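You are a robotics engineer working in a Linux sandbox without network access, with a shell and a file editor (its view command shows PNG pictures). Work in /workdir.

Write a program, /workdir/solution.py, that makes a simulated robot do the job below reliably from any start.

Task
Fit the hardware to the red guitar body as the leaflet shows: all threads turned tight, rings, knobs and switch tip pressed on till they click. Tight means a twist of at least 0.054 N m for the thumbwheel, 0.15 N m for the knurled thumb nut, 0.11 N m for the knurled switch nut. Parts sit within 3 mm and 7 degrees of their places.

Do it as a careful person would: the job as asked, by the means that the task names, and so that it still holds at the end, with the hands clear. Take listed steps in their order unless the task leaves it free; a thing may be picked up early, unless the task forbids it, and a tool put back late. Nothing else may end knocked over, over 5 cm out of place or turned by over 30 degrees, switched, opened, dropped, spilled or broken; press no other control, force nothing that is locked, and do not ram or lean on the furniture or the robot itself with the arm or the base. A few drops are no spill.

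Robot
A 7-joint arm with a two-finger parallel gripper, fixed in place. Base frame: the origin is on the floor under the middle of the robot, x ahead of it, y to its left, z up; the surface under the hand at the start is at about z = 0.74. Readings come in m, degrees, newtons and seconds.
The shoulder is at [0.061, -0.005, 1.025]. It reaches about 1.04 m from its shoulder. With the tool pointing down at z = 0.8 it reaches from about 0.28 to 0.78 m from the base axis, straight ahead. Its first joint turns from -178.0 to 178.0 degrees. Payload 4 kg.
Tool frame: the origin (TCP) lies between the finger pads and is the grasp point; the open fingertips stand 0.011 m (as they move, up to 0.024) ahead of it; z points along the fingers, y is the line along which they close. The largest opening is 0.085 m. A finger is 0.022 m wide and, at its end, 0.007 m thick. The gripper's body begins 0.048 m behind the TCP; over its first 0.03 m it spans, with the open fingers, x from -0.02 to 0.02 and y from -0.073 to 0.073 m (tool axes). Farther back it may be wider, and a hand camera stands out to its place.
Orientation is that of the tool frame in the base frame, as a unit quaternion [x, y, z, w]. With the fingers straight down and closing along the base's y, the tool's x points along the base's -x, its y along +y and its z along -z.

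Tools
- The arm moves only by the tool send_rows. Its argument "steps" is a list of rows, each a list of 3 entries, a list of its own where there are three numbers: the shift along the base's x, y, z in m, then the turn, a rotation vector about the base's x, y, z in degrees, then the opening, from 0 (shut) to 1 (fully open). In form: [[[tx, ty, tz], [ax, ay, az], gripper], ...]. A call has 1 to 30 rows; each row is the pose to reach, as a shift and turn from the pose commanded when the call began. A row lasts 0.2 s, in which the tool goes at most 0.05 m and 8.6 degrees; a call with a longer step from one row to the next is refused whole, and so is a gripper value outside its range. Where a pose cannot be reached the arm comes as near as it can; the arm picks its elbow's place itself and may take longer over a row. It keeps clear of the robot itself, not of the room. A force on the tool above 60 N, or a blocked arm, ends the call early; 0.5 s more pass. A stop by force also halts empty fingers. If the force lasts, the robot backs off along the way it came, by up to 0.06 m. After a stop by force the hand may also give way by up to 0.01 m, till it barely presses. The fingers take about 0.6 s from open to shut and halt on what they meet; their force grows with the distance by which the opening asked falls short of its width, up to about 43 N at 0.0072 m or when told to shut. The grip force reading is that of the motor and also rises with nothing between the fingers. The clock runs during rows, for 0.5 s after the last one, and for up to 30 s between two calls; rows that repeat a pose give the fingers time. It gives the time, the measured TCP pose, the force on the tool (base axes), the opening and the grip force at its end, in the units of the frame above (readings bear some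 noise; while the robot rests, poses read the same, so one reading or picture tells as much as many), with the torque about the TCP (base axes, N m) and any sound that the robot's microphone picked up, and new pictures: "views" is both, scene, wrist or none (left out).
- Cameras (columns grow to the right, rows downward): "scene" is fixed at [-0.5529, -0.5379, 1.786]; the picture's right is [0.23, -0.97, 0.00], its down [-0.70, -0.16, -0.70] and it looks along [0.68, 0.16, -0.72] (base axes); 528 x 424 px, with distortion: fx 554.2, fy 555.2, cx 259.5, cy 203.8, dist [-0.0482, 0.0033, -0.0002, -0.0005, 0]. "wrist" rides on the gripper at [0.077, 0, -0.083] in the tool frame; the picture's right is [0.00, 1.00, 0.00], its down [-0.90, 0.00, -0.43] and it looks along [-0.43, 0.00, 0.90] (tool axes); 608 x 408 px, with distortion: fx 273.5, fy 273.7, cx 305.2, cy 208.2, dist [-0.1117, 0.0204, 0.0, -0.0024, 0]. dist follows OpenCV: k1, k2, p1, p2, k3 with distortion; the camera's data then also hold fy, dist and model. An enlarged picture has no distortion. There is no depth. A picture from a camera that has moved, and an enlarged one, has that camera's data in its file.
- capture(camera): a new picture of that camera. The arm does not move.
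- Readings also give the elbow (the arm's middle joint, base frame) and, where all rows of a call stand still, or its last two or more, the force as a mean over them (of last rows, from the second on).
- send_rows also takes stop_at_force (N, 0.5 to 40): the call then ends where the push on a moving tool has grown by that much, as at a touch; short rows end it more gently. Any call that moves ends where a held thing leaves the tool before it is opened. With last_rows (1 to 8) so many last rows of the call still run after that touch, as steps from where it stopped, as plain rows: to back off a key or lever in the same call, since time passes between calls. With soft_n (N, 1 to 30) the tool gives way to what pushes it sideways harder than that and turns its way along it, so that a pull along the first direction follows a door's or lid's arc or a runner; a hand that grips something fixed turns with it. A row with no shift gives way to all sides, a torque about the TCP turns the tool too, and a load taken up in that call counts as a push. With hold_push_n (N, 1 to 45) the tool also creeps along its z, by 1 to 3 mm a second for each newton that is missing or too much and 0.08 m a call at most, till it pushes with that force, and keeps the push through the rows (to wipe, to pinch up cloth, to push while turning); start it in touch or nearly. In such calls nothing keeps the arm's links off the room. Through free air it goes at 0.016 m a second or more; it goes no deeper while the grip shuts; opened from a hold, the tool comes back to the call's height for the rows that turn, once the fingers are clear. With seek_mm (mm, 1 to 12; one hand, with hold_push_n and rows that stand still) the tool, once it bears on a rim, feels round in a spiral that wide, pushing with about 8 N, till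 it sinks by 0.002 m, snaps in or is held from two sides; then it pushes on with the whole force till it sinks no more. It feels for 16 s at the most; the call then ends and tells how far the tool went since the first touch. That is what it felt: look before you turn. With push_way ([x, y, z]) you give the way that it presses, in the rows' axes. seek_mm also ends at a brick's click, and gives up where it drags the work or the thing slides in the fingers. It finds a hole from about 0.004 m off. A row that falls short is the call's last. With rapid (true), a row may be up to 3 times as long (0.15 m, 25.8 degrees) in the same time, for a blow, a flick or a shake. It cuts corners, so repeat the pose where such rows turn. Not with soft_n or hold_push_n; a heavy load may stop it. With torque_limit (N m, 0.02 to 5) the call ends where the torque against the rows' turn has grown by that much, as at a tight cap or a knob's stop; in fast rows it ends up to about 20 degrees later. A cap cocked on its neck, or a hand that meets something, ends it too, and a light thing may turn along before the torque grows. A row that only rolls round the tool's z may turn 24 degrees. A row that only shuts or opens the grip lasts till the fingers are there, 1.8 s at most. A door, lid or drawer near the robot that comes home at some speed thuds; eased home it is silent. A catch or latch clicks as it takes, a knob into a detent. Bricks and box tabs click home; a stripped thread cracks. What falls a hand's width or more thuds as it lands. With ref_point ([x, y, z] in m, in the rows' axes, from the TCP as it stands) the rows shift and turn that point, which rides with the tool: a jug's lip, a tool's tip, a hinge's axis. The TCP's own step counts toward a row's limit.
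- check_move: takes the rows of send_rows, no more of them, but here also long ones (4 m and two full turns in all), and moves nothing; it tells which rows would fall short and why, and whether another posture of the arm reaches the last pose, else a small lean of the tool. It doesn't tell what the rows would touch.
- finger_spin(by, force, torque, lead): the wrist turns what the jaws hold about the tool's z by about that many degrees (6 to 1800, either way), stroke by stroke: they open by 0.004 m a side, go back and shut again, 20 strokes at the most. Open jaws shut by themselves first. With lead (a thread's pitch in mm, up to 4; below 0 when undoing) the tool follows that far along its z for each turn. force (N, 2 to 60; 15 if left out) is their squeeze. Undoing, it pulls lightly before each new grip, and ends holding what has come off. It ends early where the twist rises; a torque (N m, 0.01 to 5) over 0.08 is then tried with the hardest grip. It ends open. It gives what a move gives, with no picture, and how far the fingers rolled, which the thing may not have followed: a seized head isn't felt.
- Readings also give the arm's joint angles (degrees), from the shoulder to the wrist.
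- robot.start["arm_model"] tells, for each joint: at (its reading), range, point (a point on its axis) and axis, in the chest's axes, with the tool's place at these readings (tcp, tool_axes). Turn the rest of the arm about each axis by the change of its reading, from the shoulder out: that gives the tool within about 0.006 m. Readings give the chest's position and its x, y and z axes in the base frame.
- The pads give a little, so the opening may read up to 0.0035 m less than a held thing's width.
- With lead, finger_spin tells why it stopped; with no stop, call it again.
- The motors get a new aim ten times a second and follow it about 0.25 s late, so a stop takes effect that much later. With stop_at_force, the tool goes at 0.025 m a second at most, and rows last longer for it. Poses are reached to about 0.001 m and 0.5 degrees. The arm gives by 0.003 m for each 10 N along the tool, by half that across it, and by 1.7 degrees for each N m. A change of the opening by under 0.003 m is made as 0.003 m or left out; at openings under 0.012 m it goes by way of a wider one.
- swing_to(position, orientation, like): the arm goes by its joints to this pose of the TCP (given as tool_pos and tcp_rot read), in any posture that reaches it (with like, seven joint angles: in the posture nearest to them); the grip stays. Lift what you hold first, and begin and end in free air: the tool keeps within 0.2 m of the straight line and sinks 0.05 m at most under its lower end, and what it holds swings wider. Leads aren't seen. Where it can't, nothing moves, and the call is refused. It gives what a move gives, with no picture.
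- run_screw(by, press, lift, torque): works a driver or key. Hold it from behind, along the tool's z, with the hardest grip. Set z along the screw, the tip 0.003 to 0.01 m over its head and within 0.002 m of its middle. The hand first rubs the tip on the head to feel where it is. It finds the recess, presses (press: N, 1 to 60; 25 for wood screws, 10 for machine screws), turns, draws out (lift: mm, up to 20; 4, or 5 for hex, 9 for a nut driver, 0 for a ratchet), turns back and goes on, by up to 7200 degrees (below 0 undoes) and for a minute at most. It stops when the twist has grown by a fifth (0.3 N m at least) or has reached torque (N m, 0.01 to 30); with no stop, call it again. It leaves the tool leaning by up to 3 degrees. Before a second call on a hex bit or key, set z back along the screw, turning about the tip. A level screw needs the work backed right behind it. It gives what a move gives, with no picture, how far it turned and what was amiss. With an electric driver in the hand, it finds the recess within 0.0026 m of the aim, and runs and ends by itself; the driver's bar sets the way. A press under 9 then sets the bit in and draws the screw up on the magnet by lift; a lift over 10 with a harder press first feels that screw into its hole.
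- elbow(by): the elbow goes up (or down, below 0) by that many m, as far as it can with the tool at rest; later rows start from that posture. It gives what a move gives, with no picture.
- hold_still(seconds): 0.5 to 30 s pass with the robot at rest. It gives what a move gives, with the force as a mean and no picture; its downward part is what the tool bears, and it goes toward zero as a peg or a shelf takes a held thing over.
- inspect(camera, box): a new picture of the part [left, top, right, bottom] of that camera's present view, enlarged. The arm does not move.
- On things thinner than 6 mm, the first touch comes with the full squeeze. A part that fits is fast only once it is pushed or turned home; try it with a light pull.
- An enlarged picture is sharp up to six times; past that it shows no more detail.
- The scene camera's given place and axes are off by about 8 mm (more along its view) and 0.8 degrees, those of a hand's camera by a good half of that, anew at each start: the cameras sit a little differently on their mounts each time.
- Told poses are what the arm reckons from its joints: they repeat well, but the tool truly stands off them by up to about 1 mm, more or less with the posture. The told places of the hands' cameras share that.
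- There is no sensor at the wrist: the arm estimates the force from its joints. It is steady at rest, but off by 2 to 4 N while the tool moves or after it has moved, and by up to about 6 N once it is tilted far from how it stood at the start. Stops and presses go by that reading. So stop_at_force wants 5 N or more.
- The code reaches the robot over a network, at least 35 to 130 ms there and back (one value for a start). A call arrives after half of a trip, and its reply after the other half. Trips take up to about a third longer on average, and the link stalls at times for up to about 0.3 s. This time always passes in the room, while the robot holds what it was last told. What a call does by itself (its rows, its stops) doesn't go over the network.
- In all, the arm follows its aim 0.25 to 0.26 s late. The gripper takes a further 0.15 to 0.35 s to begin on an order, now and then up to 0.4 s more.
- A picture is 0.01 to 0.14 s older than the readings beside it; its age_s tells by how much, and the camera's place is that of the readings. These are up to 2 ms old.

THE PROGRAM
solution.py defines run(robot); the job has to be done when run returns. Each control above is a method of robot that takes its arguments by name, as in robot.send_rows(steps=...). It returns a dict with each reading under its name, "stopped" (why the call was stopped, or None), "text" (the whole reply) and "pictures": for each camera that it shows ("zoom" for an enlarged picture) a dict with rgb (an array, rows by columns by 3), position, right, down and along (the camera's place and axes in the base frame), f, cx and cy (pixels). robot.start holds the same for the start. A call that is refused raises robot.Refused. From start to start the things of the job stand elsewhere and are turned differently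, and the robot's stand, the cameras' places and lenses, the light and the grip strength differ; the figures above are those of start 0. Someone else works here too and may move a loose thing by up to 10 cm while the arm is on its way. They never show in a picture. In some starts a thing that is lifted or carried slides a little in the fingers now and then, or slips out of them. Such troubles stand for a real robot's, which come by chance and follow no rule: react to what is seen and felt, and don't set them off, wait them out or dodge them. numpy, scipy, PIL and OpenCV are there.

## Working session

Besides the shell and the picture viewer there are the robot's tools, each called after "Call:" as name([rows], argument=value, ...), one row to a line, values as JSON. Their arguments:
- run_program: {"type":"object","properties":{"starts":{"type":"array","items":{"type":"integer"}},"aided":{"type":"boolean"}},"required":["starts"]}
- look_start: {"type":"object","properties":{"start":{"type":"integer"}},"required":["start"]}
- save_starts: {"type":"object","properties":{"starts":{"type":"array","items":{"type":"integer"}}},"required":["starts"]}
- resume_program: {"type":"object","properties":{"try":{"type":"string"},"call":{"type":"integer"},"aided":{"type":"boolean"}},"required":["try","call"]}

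Start 0 reads:
clock: 0.0
tool_pos: [0.4872, -0.082, 1.0925]
tcp_rot: [-0.001, 1.0, 0.0, 0.0]
wrist_force: [0.0, 0.0, 0.0]
torque: [0.0, 0.0, 0.0]
grip_width: 0.0853
grip_force: 0.0
joint angles: [11.7, 17.8, 32.6, 78.7, -9.5, 86.1, -159.7]
elbow: [0.191, 0.0209, 1.4241]
chest position: [-0.0, 0.0001, 1.0249]
chest axes: [[1.0, 0.0002, 0.0], [-0.0002, 1.0, 0.0], [0.0, 0.0, 1.0]]
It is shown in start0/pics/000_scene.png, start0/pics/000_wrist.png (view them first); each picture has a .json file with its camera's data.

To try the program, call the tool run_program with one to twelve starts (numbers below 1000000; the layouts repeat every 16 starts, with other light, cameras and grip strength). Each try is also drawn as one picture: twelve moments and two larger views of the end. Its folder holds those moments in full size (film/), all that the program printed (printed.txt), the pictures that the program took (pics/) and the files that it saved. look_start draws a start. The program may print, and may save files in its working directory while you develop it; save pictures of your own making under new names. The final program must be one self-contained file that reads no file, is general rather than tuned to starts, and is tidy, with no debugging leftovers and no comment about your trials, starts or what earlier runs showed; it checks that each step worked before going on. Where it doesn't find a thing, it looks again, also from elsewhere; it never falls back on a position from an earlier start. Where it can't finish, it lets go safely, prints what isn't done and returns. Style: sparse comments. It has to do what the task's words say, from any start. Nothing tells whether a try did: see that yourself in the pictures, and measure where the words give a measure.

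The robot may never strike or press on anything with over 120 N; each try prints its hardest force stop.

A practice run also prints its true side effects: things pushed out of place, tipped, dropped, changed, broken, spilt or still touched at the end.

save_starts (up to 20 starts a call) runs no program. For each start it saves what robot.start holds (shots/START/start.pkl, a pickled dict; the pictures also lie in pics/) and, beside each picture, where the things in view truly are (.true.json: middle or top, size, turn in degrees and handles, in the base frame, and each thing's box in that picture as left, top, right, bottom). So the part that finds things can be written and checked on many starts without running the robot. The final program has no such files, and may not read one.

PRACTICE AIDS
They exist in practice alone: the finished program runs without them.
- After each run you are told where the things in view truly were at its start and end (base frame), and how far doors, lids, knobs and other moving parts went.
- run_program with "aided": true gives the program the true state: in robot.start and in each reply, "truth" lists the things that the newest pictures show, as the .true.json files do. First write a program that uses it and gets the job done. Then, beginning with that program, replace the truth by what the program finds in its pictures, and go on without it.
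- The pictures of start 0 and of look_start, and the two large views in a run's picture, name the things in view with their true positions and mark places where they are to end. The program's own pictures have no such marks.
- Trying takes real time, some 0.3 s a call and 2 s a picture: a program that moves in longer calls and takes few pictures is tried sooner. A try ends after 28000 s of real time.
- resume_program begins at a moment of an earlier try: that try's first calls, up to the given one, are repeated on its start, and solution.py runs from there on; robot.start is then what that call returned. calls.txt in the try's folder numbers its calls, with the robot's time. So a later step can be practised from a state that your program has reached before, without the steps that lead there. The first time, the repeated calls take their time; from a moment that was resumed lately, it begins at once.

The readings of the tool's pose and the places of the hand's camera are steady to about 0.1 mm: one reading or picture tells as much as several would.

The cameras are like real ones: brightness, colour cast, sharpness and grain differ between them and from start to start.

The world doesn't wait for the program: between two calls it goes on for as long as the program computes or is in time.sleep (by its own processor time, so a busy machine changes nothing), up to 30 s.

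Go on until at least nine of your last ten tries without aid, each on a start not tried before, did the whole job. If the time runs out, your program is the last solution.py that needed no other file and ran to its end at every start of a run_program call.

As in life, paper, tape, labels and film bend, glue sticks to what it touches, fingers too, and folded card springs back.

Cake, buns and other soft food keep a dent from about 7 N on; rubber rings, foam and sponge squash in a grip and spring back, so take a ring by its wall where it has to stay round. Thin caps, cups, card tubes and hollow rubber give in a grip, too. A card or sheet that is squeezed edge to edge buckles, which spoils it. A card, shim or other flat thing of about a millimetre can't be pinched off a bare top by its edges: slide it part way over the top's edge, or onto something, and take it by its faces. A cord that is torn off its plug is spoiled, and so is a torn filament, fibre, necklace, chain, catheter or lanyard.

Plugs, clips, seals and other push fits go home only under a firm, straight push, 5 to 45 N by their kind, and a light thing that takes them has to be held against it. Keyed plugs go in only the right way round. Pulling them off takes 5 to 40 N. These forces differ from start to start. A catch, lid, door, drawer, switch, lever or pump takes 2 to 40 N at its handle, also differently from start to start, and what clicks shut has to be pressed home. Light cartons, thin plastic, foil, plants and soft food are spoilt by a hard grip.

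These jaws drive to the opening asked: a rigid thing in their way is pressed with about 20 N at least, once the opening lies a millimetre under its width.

```bash
cd /workdir; ls -laR . | head -50; cat start0/pics/*.json; nproc; free -g; python3 -c "import cv2, scipy, numpy; print(cv2.__version__, scipy.__version__, numpy.__version__)"
```

```text
.:
total 16
drwxr-xr-x  4 agent agent 4096 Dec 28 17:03 .
drwxr-xr-x 22 root  root  4096 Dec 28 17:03 ..
drwxr-xr-x  2 agent agent 4096 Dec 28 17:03 pics
drwxr-xr-x  3 agent agent 4096 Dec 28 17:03 start0

./pics:
total 8
drwxr-xr-x 2 agent agent 4096 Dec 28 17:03 .
drwxr-xr-x 4 agent agent 4096 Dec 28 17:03 ..

./start0:
total 12
drwxr-xr-x 3 agent agent 4096 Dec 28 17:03 .
drwxr-xr-x 4 agent agent 4096 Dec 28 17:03 ..
drwxr-xr-x 2 agent agent 4096 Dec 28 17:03 pics

./start0/pics:
total 728
drwxr-xr-x 2 agent agent   4096 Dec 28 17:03 .
drwxr-xr-x 3 agent agent   4096 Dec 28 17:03 ..
-rw-r--r-- 1 agent agent    278 Jan  1  1970 000_scene.json
-rw-r--r-- 1 agent agent 358758 Jan  1  1970 000_scene.png
-rw-r--r-- 1 agent agent    272 Jan  1  1970 000_wrist.json
-rw-r--r-- 1 agent agent 367810 Jan  1  1970 000_wrist.png
{"position": [-0.5529, -0.5379, 1.786], "right": [0.2278, -0.9737, 0.0], "down": [-0.6989, -0.1635, -0.6963], "along": [0.678, 0.1586, -0.7178], "f": 554.2, "cx": 259.5, "cy": 203.8, "fy": 555.2, "dist": [-0.0482, 0.0033, -0.0002, -0.0005, 0], "model": "radial", "age_s": 0.085}{"position": [0.4098, -0.0822, 1.1752], "right": [-0.0003, 1.0, 0.002], "down": [0.9026, -0.0006, 0.4305], "along": [0.4305, 0.0019, -0.9026], "f": 273.5, "cx": 305.2, "cy": 208.2, "fy": 273.7, "dist": [-0.1117, 0.0204, 0.0, -0.0024, 0], "model": "radial", "age_s": 0.021}2
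               total        used        free      shared  buff/cache   available
Mem:               3           0           3           0           0           3
Swap:              0           0           0
4.12.0 1.16.1 2.3.5
```

View /workdir/start0/pics/000_scene.png

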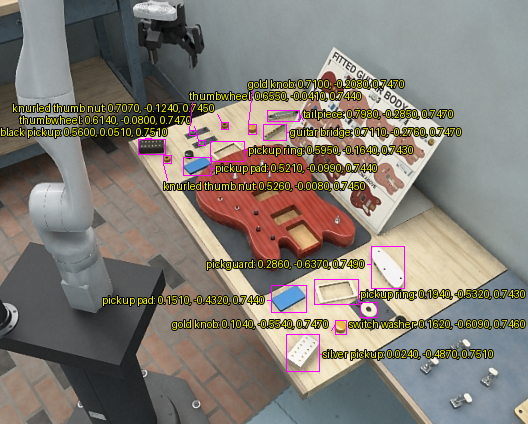

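View /workdir/start0/pics/000_wrist.png

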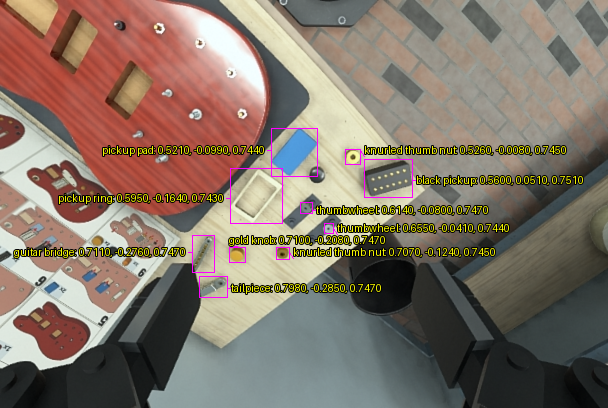

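Call:
save_starts(starts=[0,1,2,3,4,5,6,7,8,9,10,11,12,13,14,15])

```text
shots/0: start.pkl, pics/000_scene.true.json, pics/000_wrist.true.json
shots/1: start.pkl, pics/000_scene.true.json, pics/000_wrist.true.json
shots/2: start.pkl, pics/000_scene.true.json, pics/000_wrist.true.json
shots/3: start.pkl, pics/000_scene.true.json, pics/000_wrist.true.json
shots/4: start.pkl, pics/000_scene.true.json, pics/000_wrist.true.json
shots/5: start.pkl, pics/000_scene.true.json, pics/000_wrist.true.json
shots/6: start.pkl, pics/000_scene.true.json, pics/000_wrist.true.json
shots/7: start.pkl, pics/000_scene.true.json, pics/000_wrist.true.json
shots/8: start.pkl, pics/000_scene.true.json, pics/000_wrist.true.json
shots/9: start.pkl, pics/000_scene.true.json, pics/000_wrist.true.json
shots/10: start.pkl, pics/000_scene.true.json, pics/000_wrist.true.json
shots/11: start.pkl, pics/000_scene.true.json, pics/000_wrist.true.json
shots/12: start.pkl, pics/000_scene.true.json, pics/000_wrist.true.json
shots/13: start.pkl, pics/000_scene.true.json, pics/000_wrist.true.json
shots/14: start.pkl, pics/000_scene.true.json, pics/000_wrist.true.json
shots/15: start.pkl, pics/000_scene.true.json, pics/000_wrist.true.json
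```

Call:
look_start(start=1)

```text
clock: 0.0
tool_pos: [0.5048, -0.1048, 1.0129]
tcp_rot: [-0.001, 1.0, 0.0, 0.0]
wrist_force: [0.0, 0.0, 0.0]
torque: [0.0, 0.0, 0.0]
grip_width: 0.0853
grip_force: 0.1
joint angles: [16.5, 25.6, 45.4, 86.6, -18.5, 75.6, -149.2]
elbow: [0.2399, 0.0461, 1.402]
chest position: [0.0001, -0.0, 1.0248]
chest axes: [[1.0, -0.0002, 0.0], [0.0002, 1.0, 0.0], [0.0, 0.0, 1.0]]
pictures: runs/002_start1/pics/000_scene.png, runs/002_start1/pics/000_wrist.png
```

```bash
cd /workdir; ls -R shots/0 runs; python3 -c "
import json
for c in ['scene','wrist']:
    d=json.load(open(f'shots/0/pics/000_{c}.true.json'))
    print(c, type(d))
    if isinstance(d,dict):
        for k,v in d.items(): print(k, v)
    else:
        for x in d: print(x)
"; python3 -c "
import pickle
d=pickle.load(open('shots/0/start.pkl','rb'))
for k,v in d.items():
    if k!='pictures': print(k,v)
    else:
        for c,p in v.items(): print(c,{a:(b if a!='rgb' else b.shape) for a,b in p.items()})
"
```

```text
runs:
002_start1

runs/002_start1:
pics

runs/002_start1/pics:
000_scene.json
000_scene.png
000_wrist.json
000_wrist.png

shots/0:
pics
start.pkl

shots/0/pics:
000_scene.json
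000_scene.png
000_scene.true.json
000_wrist.json
000_wrist.png
000_wrist.true.json
scene <class 'dict'>
time_s 0.0
things [{'name': 'pickup pad', 'centre': [0.151, -0.432, 0.744], 'size': [0.038, 0.07, 0.008], 'yaw': -133.0, 'tilt': 0, 'foot_top_z': [0.74, 0.748], 'box': [271, 285, 306, 312]}, {'name': 'silver pickup', 'centre': [0.024, -0.487, 0.751], 'size': [0.038, 0.07, 0.022], 'yaw': 65.0, 'tilt': 0, 'foot_top_z': [0.74, 0.762], 'box': [286, 334, 319, 371]}, {'name': 'pickup pad', 'centre': [0.521, -0.099, 0.744], 'size': [0.038, 0.07, 0.008], 'yaw': -130.0, 'tilt': 0, 'foot_top_z': [0.74, 0.748], 'box': [183, 157, 211, 175]}, {'name': 'black pickup', 'centre': [0.56, 0.051, 0.751], 'size': [0.038, 0.07, 0.022], 'yaw': -163.0, 'tilt': 0, 'foot_top_z': [0.74, 0.762], 'box': [138, 139, 165, 154]}, {'name': 'guitar bridge', 'centre': [0.711, -0.276, 0.747], 'size': [0.013, 0.088, 0.014], 'yaw': -122.0, 'tilt': 0, 'foot_top_z': [0.74, 0.753], 'box': [263, 124, 286, 140]}, {'name': 'tailpiece', 'centre': [0.798, -0.285, 0.747], 'size': [0.019, 0.104, 0.015], 'yaw': 29.0, 'tilt': 0, 'foot_top_z': [0.74, 0.755], 'box': [267, 110, 299, 121]}, {'name': 'switch washer', 'centre': [0.162, -0.609, 0.746], 'size': [0.036, 0.036, 0.002], 'yaw': -128.0, 'tilt': 11, 'foot_top_z': [0.741, 0.751], 'box': [360, 302, 377, 317]}, {'name': 'pickguard', 'centre': [0.286, -0.637, 0.749], 'size': [0.12, 0.05, 0.003], 'yaw': -135.0, 'tilt': 0, 'foot_top_z': [0.748, 0.751], 'box': [371, 246, 404, 288]}, {'name': 'pickup ring', 'centre': [0.194, -0.532, 0.743], 'size': [0.048, 0.088, 0.007], 'yaw': 26.0, 'tilt': 0, 'foot_top_z': [0.74, 0.747], 'box': [314, 279, 358, 304]}, {'name': 'pickup ring', 'centre': [0.595, -0.164, 0.743], 'size': [0.048, 0.088, 0.007], 'yaw': -128.0, 'tilt': 0, 'foot_top_z':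 [0.74, 0.747], 'box': [210, 141, 244, 161]}, {'name': 'thumbwheel', 'centre': [0.614, -0.08, 0.747], 'size': [0.018, 0.018, 0.005], 'yaw': -138.0, 'tilt': 25, 'foot_top_z': [0.741, 0.754], 'box': [198, 140, 205, 145]}, {'name': 'knurled thumb nut', 'centre': [0.707, -0.124, 0.745], 'size': [0.021, 0.021, 0.01], 'yaw': -99.0, 'tilt': 0, 'foot_top_z': [0.74, 0.75], 'box': [221, 122, 228, 129]}, {'name': 'thumbwheel', 'centre': [0.655, -0.041, 0.744], 'size': [0.018, 0.018, 0.005], 'yaw': -141.0, 'tilt': 0, 'foot_top_z': [0.741, 0.746], 'box': [189, 130, 196, 135]}, {'name': 'knurled thumb nut', 'centre': [0.526, -0.008, 0.745], 'size': [0.021, 0.021, 0.01], 'yaw': -150.0, 'tilt': 0, 'foot_top_z': [0.74, 0.75], 'box': [163, 155, 171, 163]}, {'name': 'gold knob', 'centre': [0.104, -0.554, 0.747], 'size': [0.025, 0.025, 0.014], 'yaw': -91.0, 'tilt': 0, 'foot_top_z': [0.74, 0.754], 'box': [335, 320, 346, 334]}, {'name': 'gold knob', 'centre': [0.71, -0.208, 0.747], 'size': [0.025, 0.025, 0.014], 'yaw': -126.0, 'tilt': 0, 'foot_top_z': [0.74, 0.754], 'box': [248, 124, 256, 134]}]
wrist <class 'dict'>
time_s 0.0
things [{'name': 'pickup pad', 'centre': [0.151, -0.432, 0.744], 'size': [0.038, 0.07, 0.008], 'yaw': -133.0, 'tilt': 0, 'foot_top_z': [0.74, 0.748]}, {'name': 'silver pickup', 'centre': [0.024, -0.487, 0.751], 'size': [0.038, 0.07, 0.022], 'yaw': 65.0, 'tilt': 0, 'foot_top_z': [0.74, 0.762]}, {'name': 'pickup pad', 'centre': [0.521, -0.099, 0.744], 'size': [0.038, 0.07, 0.008], 'yaw': -130.0, 'tilt': 0, 'foot_top_z': [0.74, 0.748], 'box': [271, 128, 317, 176]}, {'name': 'black pickup', 'centre': [0.56, 0.051, 0.751], 'size': [0.038, 0.07, 0.022], 'yaw': -163.0, 'tilt': 0, 'foot_top_z': [0.74, 0.762], 'box': [364, 159, 412, 197]}, {'name': 'guitar bridge', 'centre': [0.711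, -0.276, 0.747], 'size': [0.013, 0.088, 0.014], 'yaw': -122.0, 'tilt': 0, 'foot_top_z': [0.74, 0.753], 'box': [192, 235, 214, 272]}, {'name': 'tailpiece', 'centre': [0.798, -0.285, 0.747], 'size': [0.019, 0.104, 0.015], 'yaw': 29.0, 'tilt': 0, 'foot_top_z': [0.74, 0.755], 'box': [199, 276, 227, 297]}, {'name': 'switch washer', 'centre': [0.162, -0.609, 0.746], 'size': [0.036, 0.036, 0.002], 'yaw': -128.0, 'tilt': 11, 'foot_top_z': [0.741, 0.751]}, {'name': 'pickguard', 'centre': [0.286, -0.637, 0.749], 'size': [0.12, 0.05, 0.003], 'yaw': -135.0, 'tilt': 0, 'foot_top_z': [0.748, 0.751]}, {'name': 'pickup ring', 'centre': [0.194, -0.532, 0.743], 'size': [0.048, 0.088, 0.007], 'yaw': 26.0, 'tilt': 0, 'foot_top_z': [0.74, 0.747]}, {'name': 'pickup ring', 'centre': [0.595, -0.164, 0.743], 'size': [0.048, 0.088, 0.007], 'yaw': -128.0, 'tilt': 0, 'foot_top_z': [0.74, 0.747], 'box': [230, 168, 282, 223]}, {'name': 'thumbwheel', 'centre': [0.614, -0.08, 0.747], 'size': [0.018, 0.018, 0.005], 'yaw': -138.0, 'tilt': 25, 'foot_top_z': [0.741, 0.754], 'box': [300, 202, 312, 213]}, {'name': 'knurled thumb nut', 'centre': [0.707, -0.124, 0.745], 'size': [0.021, 0.021, 0.01], 'yaw': -99.0, 'tilt': 0, 'foot_top_z': [0.74, 0.75], 'box': [276, 247, 289, 259]}, {'name': 'thumbwheel', 'centre': [0.655, -0.041, 0.744], 'size': [0.018, 0.018, 0.005], 'yaw': -141.0, 'tilt': 0, 'foot_top_z': [0.741, 0.746], 'box': [324, 223, 333, 233]}, {'name': 'knurled thumb nut', 'centre': [0.526, -0.008, 0.745], 'size': [0.021, 0.021, 0.01], 'yaw': -150.0, 'tilt': 0, 'foot_top_z': [0.74, 0.75], 'box': [345, 149, 360, 164]}, {'name': 'gold knob', 'centre': [0.104, -0.554, 0.747], 'size': [0.025, 0.025, 0.014], 'yaw': -91.0, 'tilt': 0, 'foot_top_z': [0.74, 0.754]}, {'name': 'gold knob', 'centre': [0.71, -0.208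, 0.747], 'size': [0.025, 0.025, 0.014], 'yaw': -126.0, 'tilt': 0, 'foot_top_z': [0.74, 0.754], 'box': [229, 247, 245, 262]}]
stopped None
text clock: 0.0
tool_pos: [0.4872, -0.082, 1.0925]
tcp_rot: [-0.001, 1.0, 0.0, 0.0]
wrist_force: [0.0, 0.0, 0.0]
torque: [0.0, 0.0, 0.0]
grip_width: 0.0853
grip_force: 0.0
joint angles: [11.7, 17.8, 32.6, 78.7, -9.5, 86.1, -159.7]
elbow: [0.191, 0.0209, 1.4241]
chest position: [-0.0, 0.0001, 1.0249]
chest axes: [[1.0, 0.0002, 0.0], [-0.0002, 1.0, 0.0], [0.0, 0.0, 1.0]]
clock 0.0
tool_pos [0.4872, -0.082, 1.0925]
tcp_rot [-0.001, 1.0, 0.0, 0.0]
wrist_force [0.0, 0.0, 0.0]
torque [0.0, 0.0, 0.0]
grip_width 0.0853
grip_force 0.0
joint angles [11.7, 17.8, 32.6, 78.7, -9.5, 86.1, -159.7]
elbow [0.191, 0.0209, 1.4241]
chest position [-0.0, 0.0001, 1.0249]
chest axes [[1.0, 0.0002, 0.0], [-0.0002, 1.0, 0.0], [0.0, 0.0, 1.0]]
scene {'position': array([-0.5529, -0.5379,  1.786 ]), 'right': array([ 0.2278, -0.9737,  0.    ]), 'down': array([-0.6989, -0.1635, -0.6963]), 'along': array([ 0.678 ,  0.1586, -0.7178]), 'f': 554.2, 'cx': 259.5, 'cy': 203.8, 'fy': 555.2, 'dist': array([-0.0482,  0.0033, -0.0002, -0.0005,  0.    ]), 'model': 'radial', 'age_s': 0.085, 'rgb': (424, 528, 3)}
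wrist {'position': array([ 0.4098, -0.0822,  1.1752]), 'right': array([-3.e-04,  1.e+00,  2.e-03]), 'down': array([ 9.026e-01, -6.000e-04,  4.305e-01]), 'along': array([ 0.4305,  0.0019, -0.9026]), 'f': 273.5, 'cx': 305.2, 'cy': 208.2, 'fy': 273.7, 'dist': array([-0.1117,  0.0204,  0.    , -0.0024,  0.    ]), 'model': 'radial', 'age_s': 0.021, 'rgb': (408, 608, 3)}
arm_model {'at': [11.7, 17.82, 32.57, 78.74, -9.48, 86.15, -159.69], 'range': [[-175.0, 175.0], [-126.0, 126.0], [-175.0, 175.0], [2.0, 145.0], [-175.0, 175.0], [-117.0, 117.0], [-175.0, 175.0]], 'point': [[0.06, 0.0, -0.1284], [0.0611, -0.0053, 0.0], [0.1254, 0.0015, 0.2003], [0.1906, 0.0205, 0.3995], [0.3878, -0.0455, 0.3845], [0.487, -0.0819, 0.3774], [0.4871, -0.0818, 0.21]], 'axis': [[0.0, 0.0, 1.0], [-0.2027, 0.9792, 0.0], [-0.2996, -0.062, -0.952], [0.331, 0.9292, -0.1647], [-0.9361, 0.3453, 0.0669], [0.3461, 0.9382, -0.0003], [-0.0001, 0.0004, 1.0]], 'slides': [False, False, False, False, False, False, False], 'tcp': [0.4871, -0.0819, 0.0679], 'tool_axes': [[-1.0, -0.0011, -0.0001], [-0.0011, 1.0, -0.0004], [0.0001, -0.0004, -1.0]]}
```

View /workdir/runs/002_start1/pics/000_scene.png

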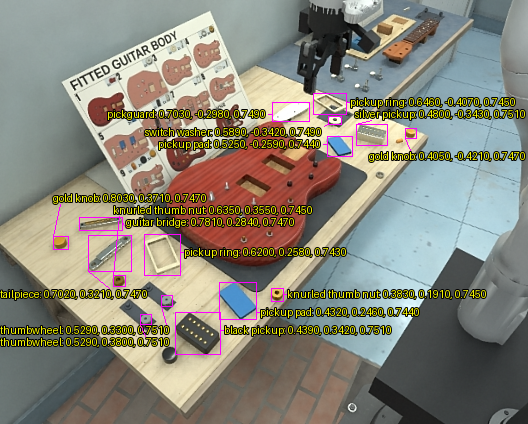

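```bash
cd /workdir; mkdir -p v; python3 -c "
import pickle, numpy as np, cv2
for c in ['scene','wrist']:
  for b in range(2):
    ims=[]
    for s in range(8*b,8*b+8):
        d=pickle.load(open(f'shots/{s}/start.pkl','rb'))
        im=d['pictures'][c]['rgb'].copy()
        cv2.putText(im,str(s),(5,25),0,0.9,(255,0,0),2)
        ims.append(im)
        if c=='scene': print(s,d['tool_pos'],d['tcp_rot'],d['pictures'][c]['position'],d['pictures'][c]['along'],im.shape, d['pictures'][c]['f'], d['pictures']['wrist']['f'],d['pictures']['wrist']['rgb'].shape, d['joint angles'])
    ims.append(np.zeros_like(ims[0]))
    cv2.imwrite(f'v/all_{c}{b}.png',np.vstack([np.hstack(ims[i*3:i*3+3]) for i in range(3)])[:,:,::-1])
"
cat > solution.py <<'E'
import numpy as np
def run(robot):
    print(robot.start.get('truth'))
    robot.inspect(camera='scene', box=[50,0,270,200])
    robot.inspect(camera='scene', box=[60,50,160,130])
    robot.inspect(camera='scene', box=[140,20,240,100])
    robot.inspect(camera='scene', box=[90,120,190,200])
    robot.inspect(camera='scene', box=[160,70,260,150])
    r=robot.inspect(camera='scene', box=[160,110,350,280])
    print(r['text'])
    print({k:(v if k!='rgb' else v.shape) for k,v in r['pictures']['zoom'].items()})
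E
```

```text
0 [0.4872, -0.082, 1.0925] [-0.001, 1.0, 0.0, 0.0] [-0.5529 -0.5379  1.786 ] [ 0.678   0.1586 -0.7178] (424, 528, 3) 554.2 273.5 (408, 608, 3) [11.7, 17.8, 32.6, 78.7, -9.5, 86.1, -159.7]
1 [0.5048, -0.1048, 1.0129] [-0.001, 1.0, 0.0, 0.0] [0.1074 0.5843 1.48  ] [ 0.4341 -0.5438 -0.7182] (424, 528, 3) 456.6 273.5 (408, 608, 3) [16.5, 25.6, 45.4, 86.6, -18.5, 75.6, -149.2]
2 [0.4554, -0.2966, 1.0583] [0.0, 1.0, 0.0, 0.0] [-0.379  -0.5911  1.3853] [ 0.7707  0.2414 -0.5897] (424, 528, 3) 455.4 273.5 (408, 608, 3) [-22.4, 26.3, 24.6, 71.7, -10.7, 84.2, -134.2]
3 [0.0487, -0.4571, 1.0493] [0.0, 1.0, 0.0, 0.0] [0.622  0.662  1.7161] [-0.1915 -0.721  -0.666 ] (424, 528, 3) 554.2 273.5 (408, 608, 3) [-90.7, 20.6, 1.3, 80.3, -0.4, 79.0, -88.1]
4 [0.408, -0.3528, 0.9955] [0.001, 1.0, 0.0, -0.001] [0.066  0.5224 1.5053] [ 0.4825 -0.5273 -0.6994] (424, 528, 3) 500.4 273.5 (408, 608, 3) [-33.7, 28.0, 19.0, 79.9, -9.0, 73.6, -126.9]
5 [0.4098, -0.2057, 1.104] [0.001, 1.0, 0.0, 0.0] [0.527  0.443  1.3861] [-0.1783 -0.779  -0.6011] (424, 528, 3) 432.4 273.5 (408, 608, 3) [-5.3, 13.4, 33.5, 82.2, -7.4, 86.6, -141.6]
6 [0.5182, 0.0459, 1.056] [-0.001, 1.0, 0.0, 0.0] [-0.5026  0.4303  1.3768] [ 0.8015  0.0206 -0.5977] (424, 528, 3) 436.3 273.5 (408, 608, 3) [-30.4, 34.0, -65.0, 77.2, 30.5, 87.4, 148.3]
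7 [0.0568, -0.4561, 1.0652] [0.0, 1.0, 0.0, 0.0] [0.3656 0.3526 1.4632] [ 0.0208 -0.7496 -0.6616] (424, 528, 3) 470.9 273.5 (408, 608, 3) [-73.6, 20.8, 25.5, 78.8, -8.9, 82.4, -81.3]
8 [0.4973, -0.2185, 1.002] [0.0, 1.0, 0.0, 0.0] [-0.4888 -0.5314  1.4812] [ 0.7576  0.0992 -0.6451] (424, 528, 3) 451.0 273.5 (408, 608, 3) [-4.2, 28.9, 36.5, 81.2, -17.3, 75.6, -138.5]
9 [0.1364, -0.4388, 1.0546] [-0.001, 1.0, 0.0, 0.0] [0.766  0.3879 1.3769] [-0.3803 -0.702  -0.6022] (424, 528, 3) 440.6 273.5 (408, 608, 3) [-79.4, 18.9, 1.3, 81.8, -0.4, 79.3, -99.3]
10 [0.09, -0.4398, 1.0862] [0.0, 1.0, 0.0, 0.0] [0.4563 0.3501 1.4622] [-0.0261 -0.7498 -0.6611] (424, 528, 3) 413.6 273.5 (408, 608, 3) [-70.2, 18.0, 23.1, 78.4, -7.0, 84.9, -87.1]
11 [0.4598, -0.0308, 1.0672] [0.001, 1.0, 0.0, 0.002] [-0.3324 -0.424   1.5827] [ 0.6224  0.0016 -0.7827] (424, 528, 3) 457.0 273.5 (408, 608, 3) [122.8, -44.0, 79.5, 89.8, 43.6, 97.3, 139.5]
12 [0.4551, 0.0649, 1.0717] [0.0, 1.0, 0.0, 0.0] [0.0693 0.3423 1.5628] [ 0.4863 -0.3855 -0.7842] (424, 528, 3) 450.1 273.5 (408, 608, 3) [-34.4, 23.4, -64.4, 86.1, 21.1, 83.7, 149.6]
13 [0.5117, -0.1813, 1.039] [0.0, 1.0, 0.001, 0.0] [-0.1922 -0.5331  1.6152] [ 0.5445  0.1557 -0.8242] (424, 528, 3) 459.2 273.5 (408, 608, 3) [-0.5, 27.0, 35.4, 76.5, -15.5, 81.3, -144.8]
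14 [0.3472, -0.3018, 1.0544] [0.0, 1.0, 0.0, -0.001] [-0.1983 -0.5508  1.6015] [ 0.582   0.1455 -0.8001] (424, 528, 3) 437.8 273.5 (408, 608, 3) [-45.7, 15.1, 1.2, 87.3, -0.3, 77.7, -133.1]
15 [-0.0729, -0.4325, 1.0717] [-0.001, 1.0, 0.0, 0.0] [0.4676 0.2347 1.5252] [-0.2288 -0.6244 -0.7469] (424, 528, 3) 395.6 273.5 (408, 608, 3) [-92.4, 19.9, 22.0, 78.3, -7.4, 83.2, -65.9]
```

Call:
run_program(starts=[1], aided=true)

```text
start 1: the program ran to its end; ended at 1 s after 6 calls; force stops 0; side effects: none; picture: runs/003_start1/film.png
truly, at the start (base frame, m): pickup pad middle [0.525, -0.259, 0.744], turned -121.0 degrees; silver pickup middle [0.48, -0.343, 0.751], turned -74.0 degrees; pickup pad middle [0.432, 0.246, 0.744], turned -103.0 degrees; black pickup middle [0.439, 0.342, 0.751], turned -87.0 degrees; guitar bridge middle [0.781, 0.284, 0.747], turned -38.0 degrees; tailpiece middle [0.702, 0.321, 0.747], turned -179.0 degrees; switch washer middle [0.589, -0.342, 0.749], turned -90.0 degrees; pickguard middle [0.703, -0.298, 0.749], turned -90.0 degrees; pickup ring middle [0.646, -0.407, 0.745], turned 76.0 degrees; pickup ring middle [0.62, 0.258, 0.743], turned -116.0 degrees; thumbwheel middle [0.529, 0.33, 0.751], turned -90.0 degrees; knurled thumb nut middle [0.635, 0.355, 0.745], turned -35.0 degrees; thumbwheel middle [0.529, 0.38, 0.751], turned -90.0 degrees; knurled thumb nut middle [0.383, 0.191, 0.745], turned 98.0 degrees; gold knob middle [0.405, -0.421, 0.747], turned -155.0 degrees; gold knob middle [0.803, 0.371, 0.747], turned 88.0 degrees
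truly, at the end (base frame, m): pickup pad middle [0.525, -0.259, 0.744], turned -121.0 degrees; silver pickup middle [0.48, -0.343, 0.751], turned -74.0 degrees; pickup pad middle [0.432, 0.246, 0.744], turned -103.0 degrees; black pickup middle [0.439, 0.342, 0.751], turned -87.0 degrees; guitar bridge middle [0.781, 0.284, 0.747], turned -38.0 degrees; tailpiece middle [0.702, 0.321, 0.747], turned -179.0 degrees; switch washer middle [0.589, -0.342, 0.749], turned -90.0 degrees; pickguard middle [0.703, -0.298, 0.749], turned -90.0 degrees; pickup ring middle [0.646, -0.407, 0.745], turned 76.0 degrees; pickup ring middle [0.62, 0.258, 0.743], turned -116.0 degrees; thumbwheel middle [0.529, 0.33, 0.751], turned -90.0 degrees; knurled thumb nut middle [0.635, 0.355, 0.745], turned -35.0 degrees; thumbwheel middle [0.529, 0.38, 0.751], turned -90.0 degrees; knurled thumb nut middle [0.383, 0.191, 0.745], turned 98.0 degrees; gold knob middle [0.405, -0.421, 0.747], turned -155.0 degrees; gold knob middle [0.803, 0.371, 0.747], turned 88.0 degrees
121.0, 'tilt': 0, 'foot_top_z': [0.74, 0.748]}, {'name': 'silver pickup', 'centre': [0.48, -0.343, 0.751], 'size': [0.038, 0.07, 0.022], 'yaw': -74.0, 'tilt': 0, 'foot_top_z': [0.74, 0.762]}, {'name': 'pickup pad', 'centre': [0.432, 0.246, 0.744], 'size': [0.038, 0.07, 0.008], 'yaw': -103.0, 'tilt': 0, 'foot_top_z': [0.74, 0.748]}, {'name': 'black pickup', 'centre': [0.439, 0.342, 0.751], 'size': [0.038, 0.07, 0.022], 'yaw': -87.0, 'tilt': 0, 'foot_top_z': [0.74, 0.762]}, {'name': 'guitar bridge', 'centre': [0.781, 0.284, 0.747], 'size': [0.013, 0.088, 0.014], 'yaw': -38.0, 'tilt': 0, 'foot_top_z': [0.74, 0.753]}, {'name': 'tailpiece', 'centre': [0.702, 0.321, 0.747], 'size': [0.019, 0.104, 0.015], 'yaw': -179.0, 'tilt': 0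, 'foot_top_z': [0.74, 0.755]}, {'name': 'switch washer', 'centre': [0.589, -0.342, 0.749], 'size': [0.036, 0.036, 0.002], 'yaw': -90.0, 'tilt': 0, 'foot_top_z': [0.748, 0.75]}, {'name': 'pickguard', 'centre': [0.703, -0.298, 0.749], 'size': [0.12, 0.05, 0.003], 'yaw': -90.0, 'tilt': 0, 'foot_top_z': [0.748, 0.751]}, {'name': 'pickup ring', 'centre': [0.646, -0.407, 0.745], 'size': [0.048, 0.088, 0.007], 'yaw': 76.0, 'tilt': 1, 'foot_top_z': [0.74, 0.749]}, {'name': 'pickup ring', 'centre': [0.62, 0.258, 0.743], 'size': [0.048, 0.088, 0.007], 'yaw': -116.0, 'tilt': 0, 'foot_top_z': [0.74, 0.747]}, {'name': 'thumbwheel', 'centre': [0.529, 0.33, 0.751], 'size': [0.018, 0.018, 0.005], 'yaw': -90.0, 'tilt': 0, 'foot_top_z': [0.748, 0.753]}, {'name': 'knurled thumb nut', 'centre': [0.635, 0.355, 0.745], 'size': [0.021, 0.021, 0.01], 'yaw': -35.0, 'tilt': 0, 'foot_top_z': [0.74, 0.75]}, {'name': 'thumbwheel', 'centre': [0.529, 0.38, 0.751], 'size': [0.018, 0.018, 0.005], 'yaw': -90.0, 'tilt': 0, 'foot_top_z': [0.748, 0.753]}, {'name': 'knurled thumb nut', 'centre': [0.383, 0.191, 0.745], 'size': [0.021, 0.021, 0.01], 'yaw': 98.0, 'tilt': 0, 'foot_top_z': [0.74, 0.75]}, {'name': 'gold knob', 'centre': [0.405, -0.421, 0.747], 'size': [0.025, 0.025, 0.014], 'yaw': -155.0, 'tilt': 0, 'foot_top_z': [0.74, 0.754]}, {'name': 'gold knob', 'centre': [0.803, 0.371, 0.747], 'size': [0.025, 0.025, 0.014], 'yaw': 88.0, 'tilt': 0, 'foot_top_z': [0.74, 0.754]}]
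2.50 times; it has an f, cx and cy of its own
{'position': array([0.1074, 0.5843, 1.48  ]), 'right': array([-0.7815, -0.6239,  0.    ]), 'down': array([-0.4481,  0.5613, -0.6958]), 'along': array([ 0.4341, -0.5438, -0.7182]), 'f': 1139.6, 'cx': 275.1, 'cy': 234.4, 'age_s': 0.123, 'rgb': (425, 528, 3)}
```

View /workdir/v/all_scene0.png

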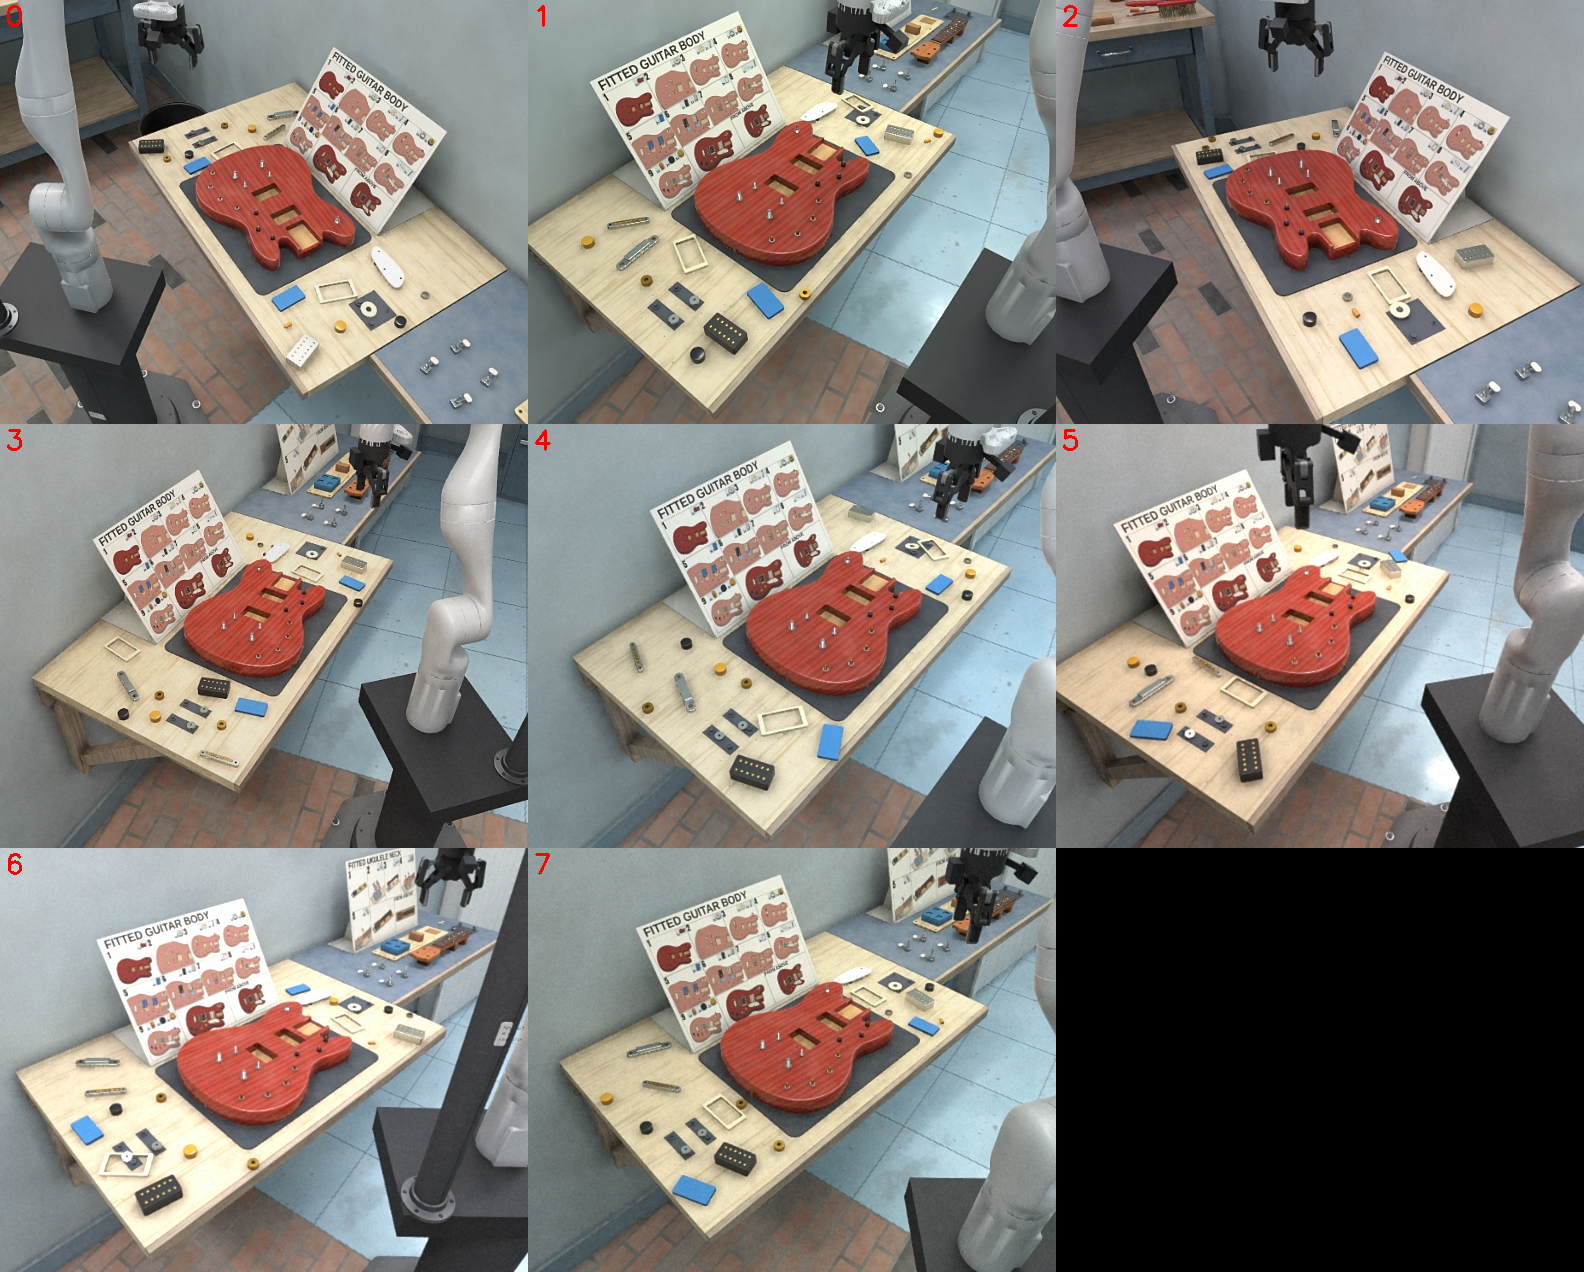

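View /workdir/v/all_scene1.png

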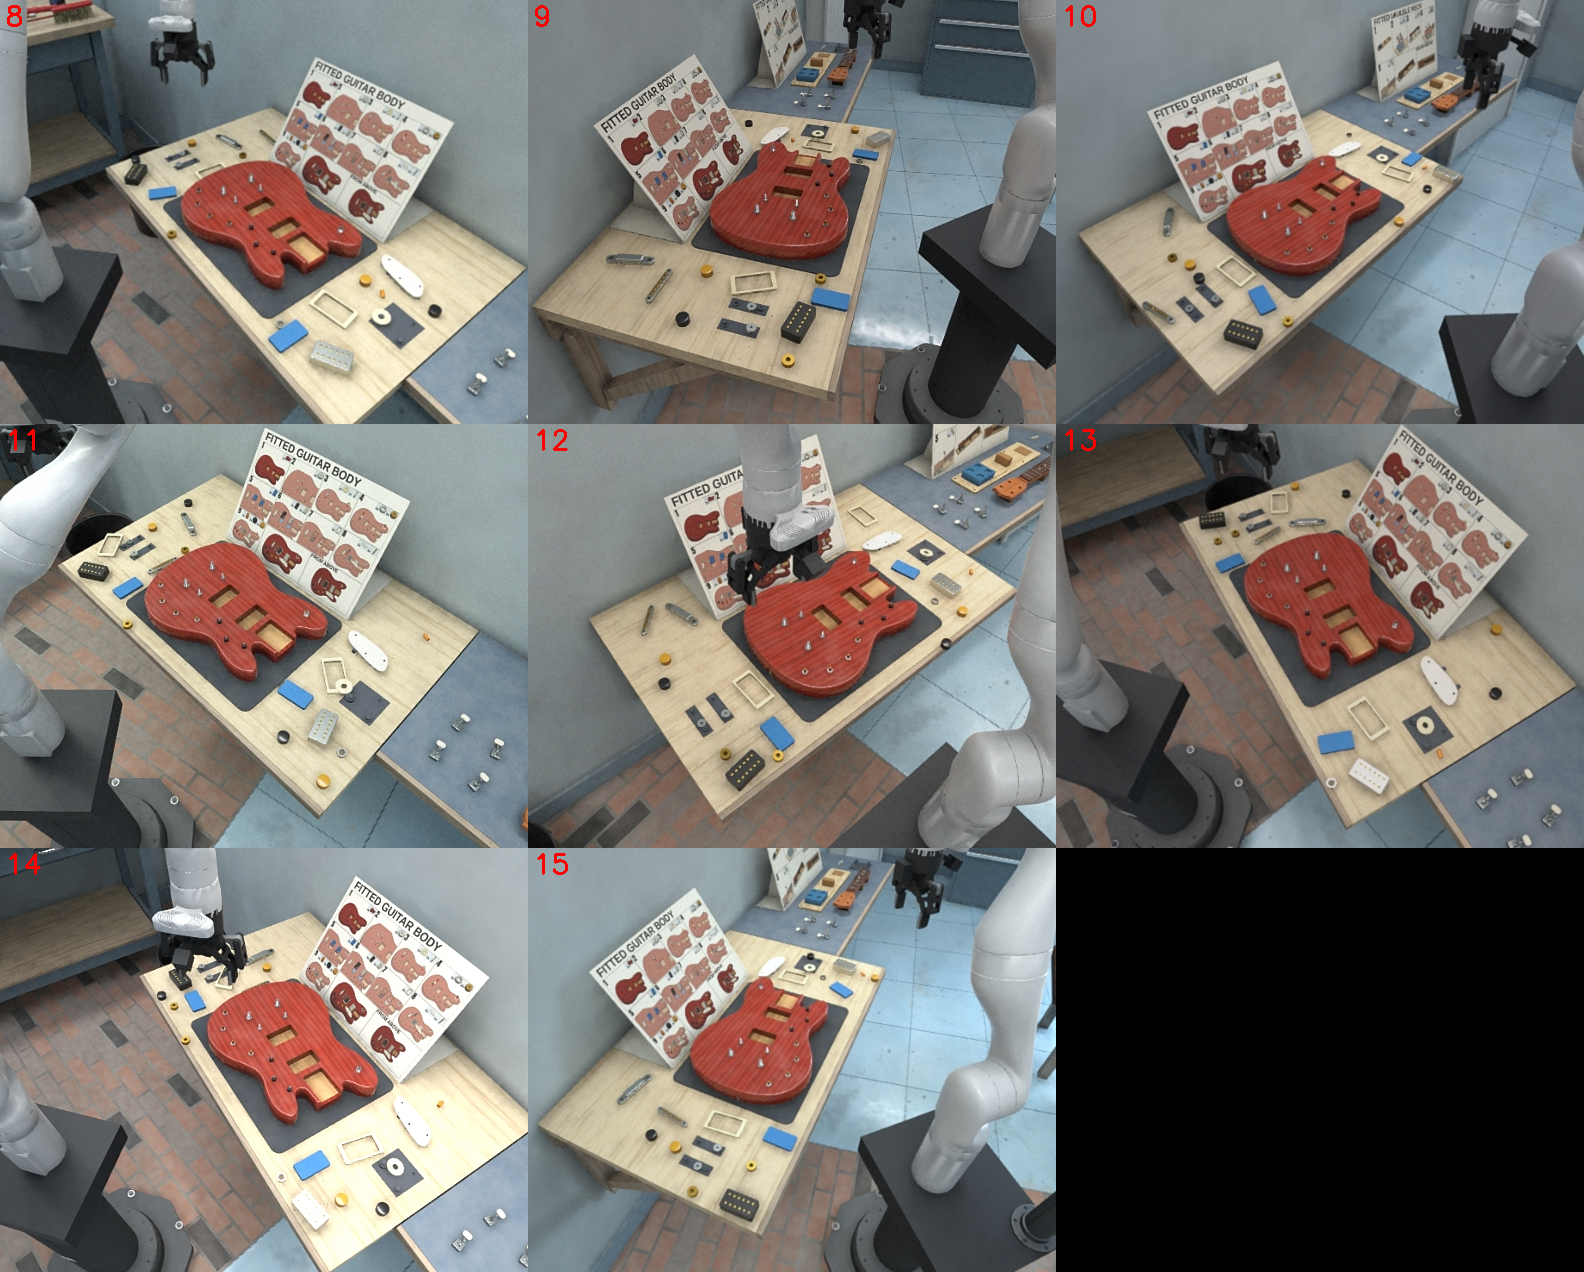

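```bash
cd /workdir; ls runs/003_start1 runs/003_start1/pics; cat runs/003_start1/calls.txt; python3 -c "
import cv2,glob,numpy as np
fs=sorted(glob.glob('runs/003_start1/pics/*zoom*.png'))
ims=[cv2.imread(f) for f in fs]
print([i.shape for i in ims])
def pad(i):
    o=np.zeros((530,530,3),np.uint8);o[:i.shape[0],:i.shape[1]]=i;return o
ims=[pad(i) for i in ims]
cv2.imwrite('v/a.png',np.vstack([np.hstack(ims[:3]),np.hstack(ims[3:6])]))
"
```

```text
runs/003_start1:
calls.txt
film
film.png
pics
printed.txt
solution.py

runs/003_start1/pics:
000_scene.json
000_scene.png
000_wrist.json
000_wrist.png
001_zoom.json
001_zoom.png
002_zoom.json
002_zoom.png
003_zoom.json
003_zoom.png
004_zoom.json
004_zoom.png
005_zoom.json
005_zoom.png
006_zoom.json
006_zoom.png
1 0.1 s inspect
2 0.2 s inspect
3 0.3 s inspect
4 0.4 s inspect
5 0.5 s inspect
6 0.7 s inspect
[(425, 528, 3), (425, 528, 3), (425, 528, 3), (425, 528, 3), (425, 528, 3), (425, 528, 3)]
```

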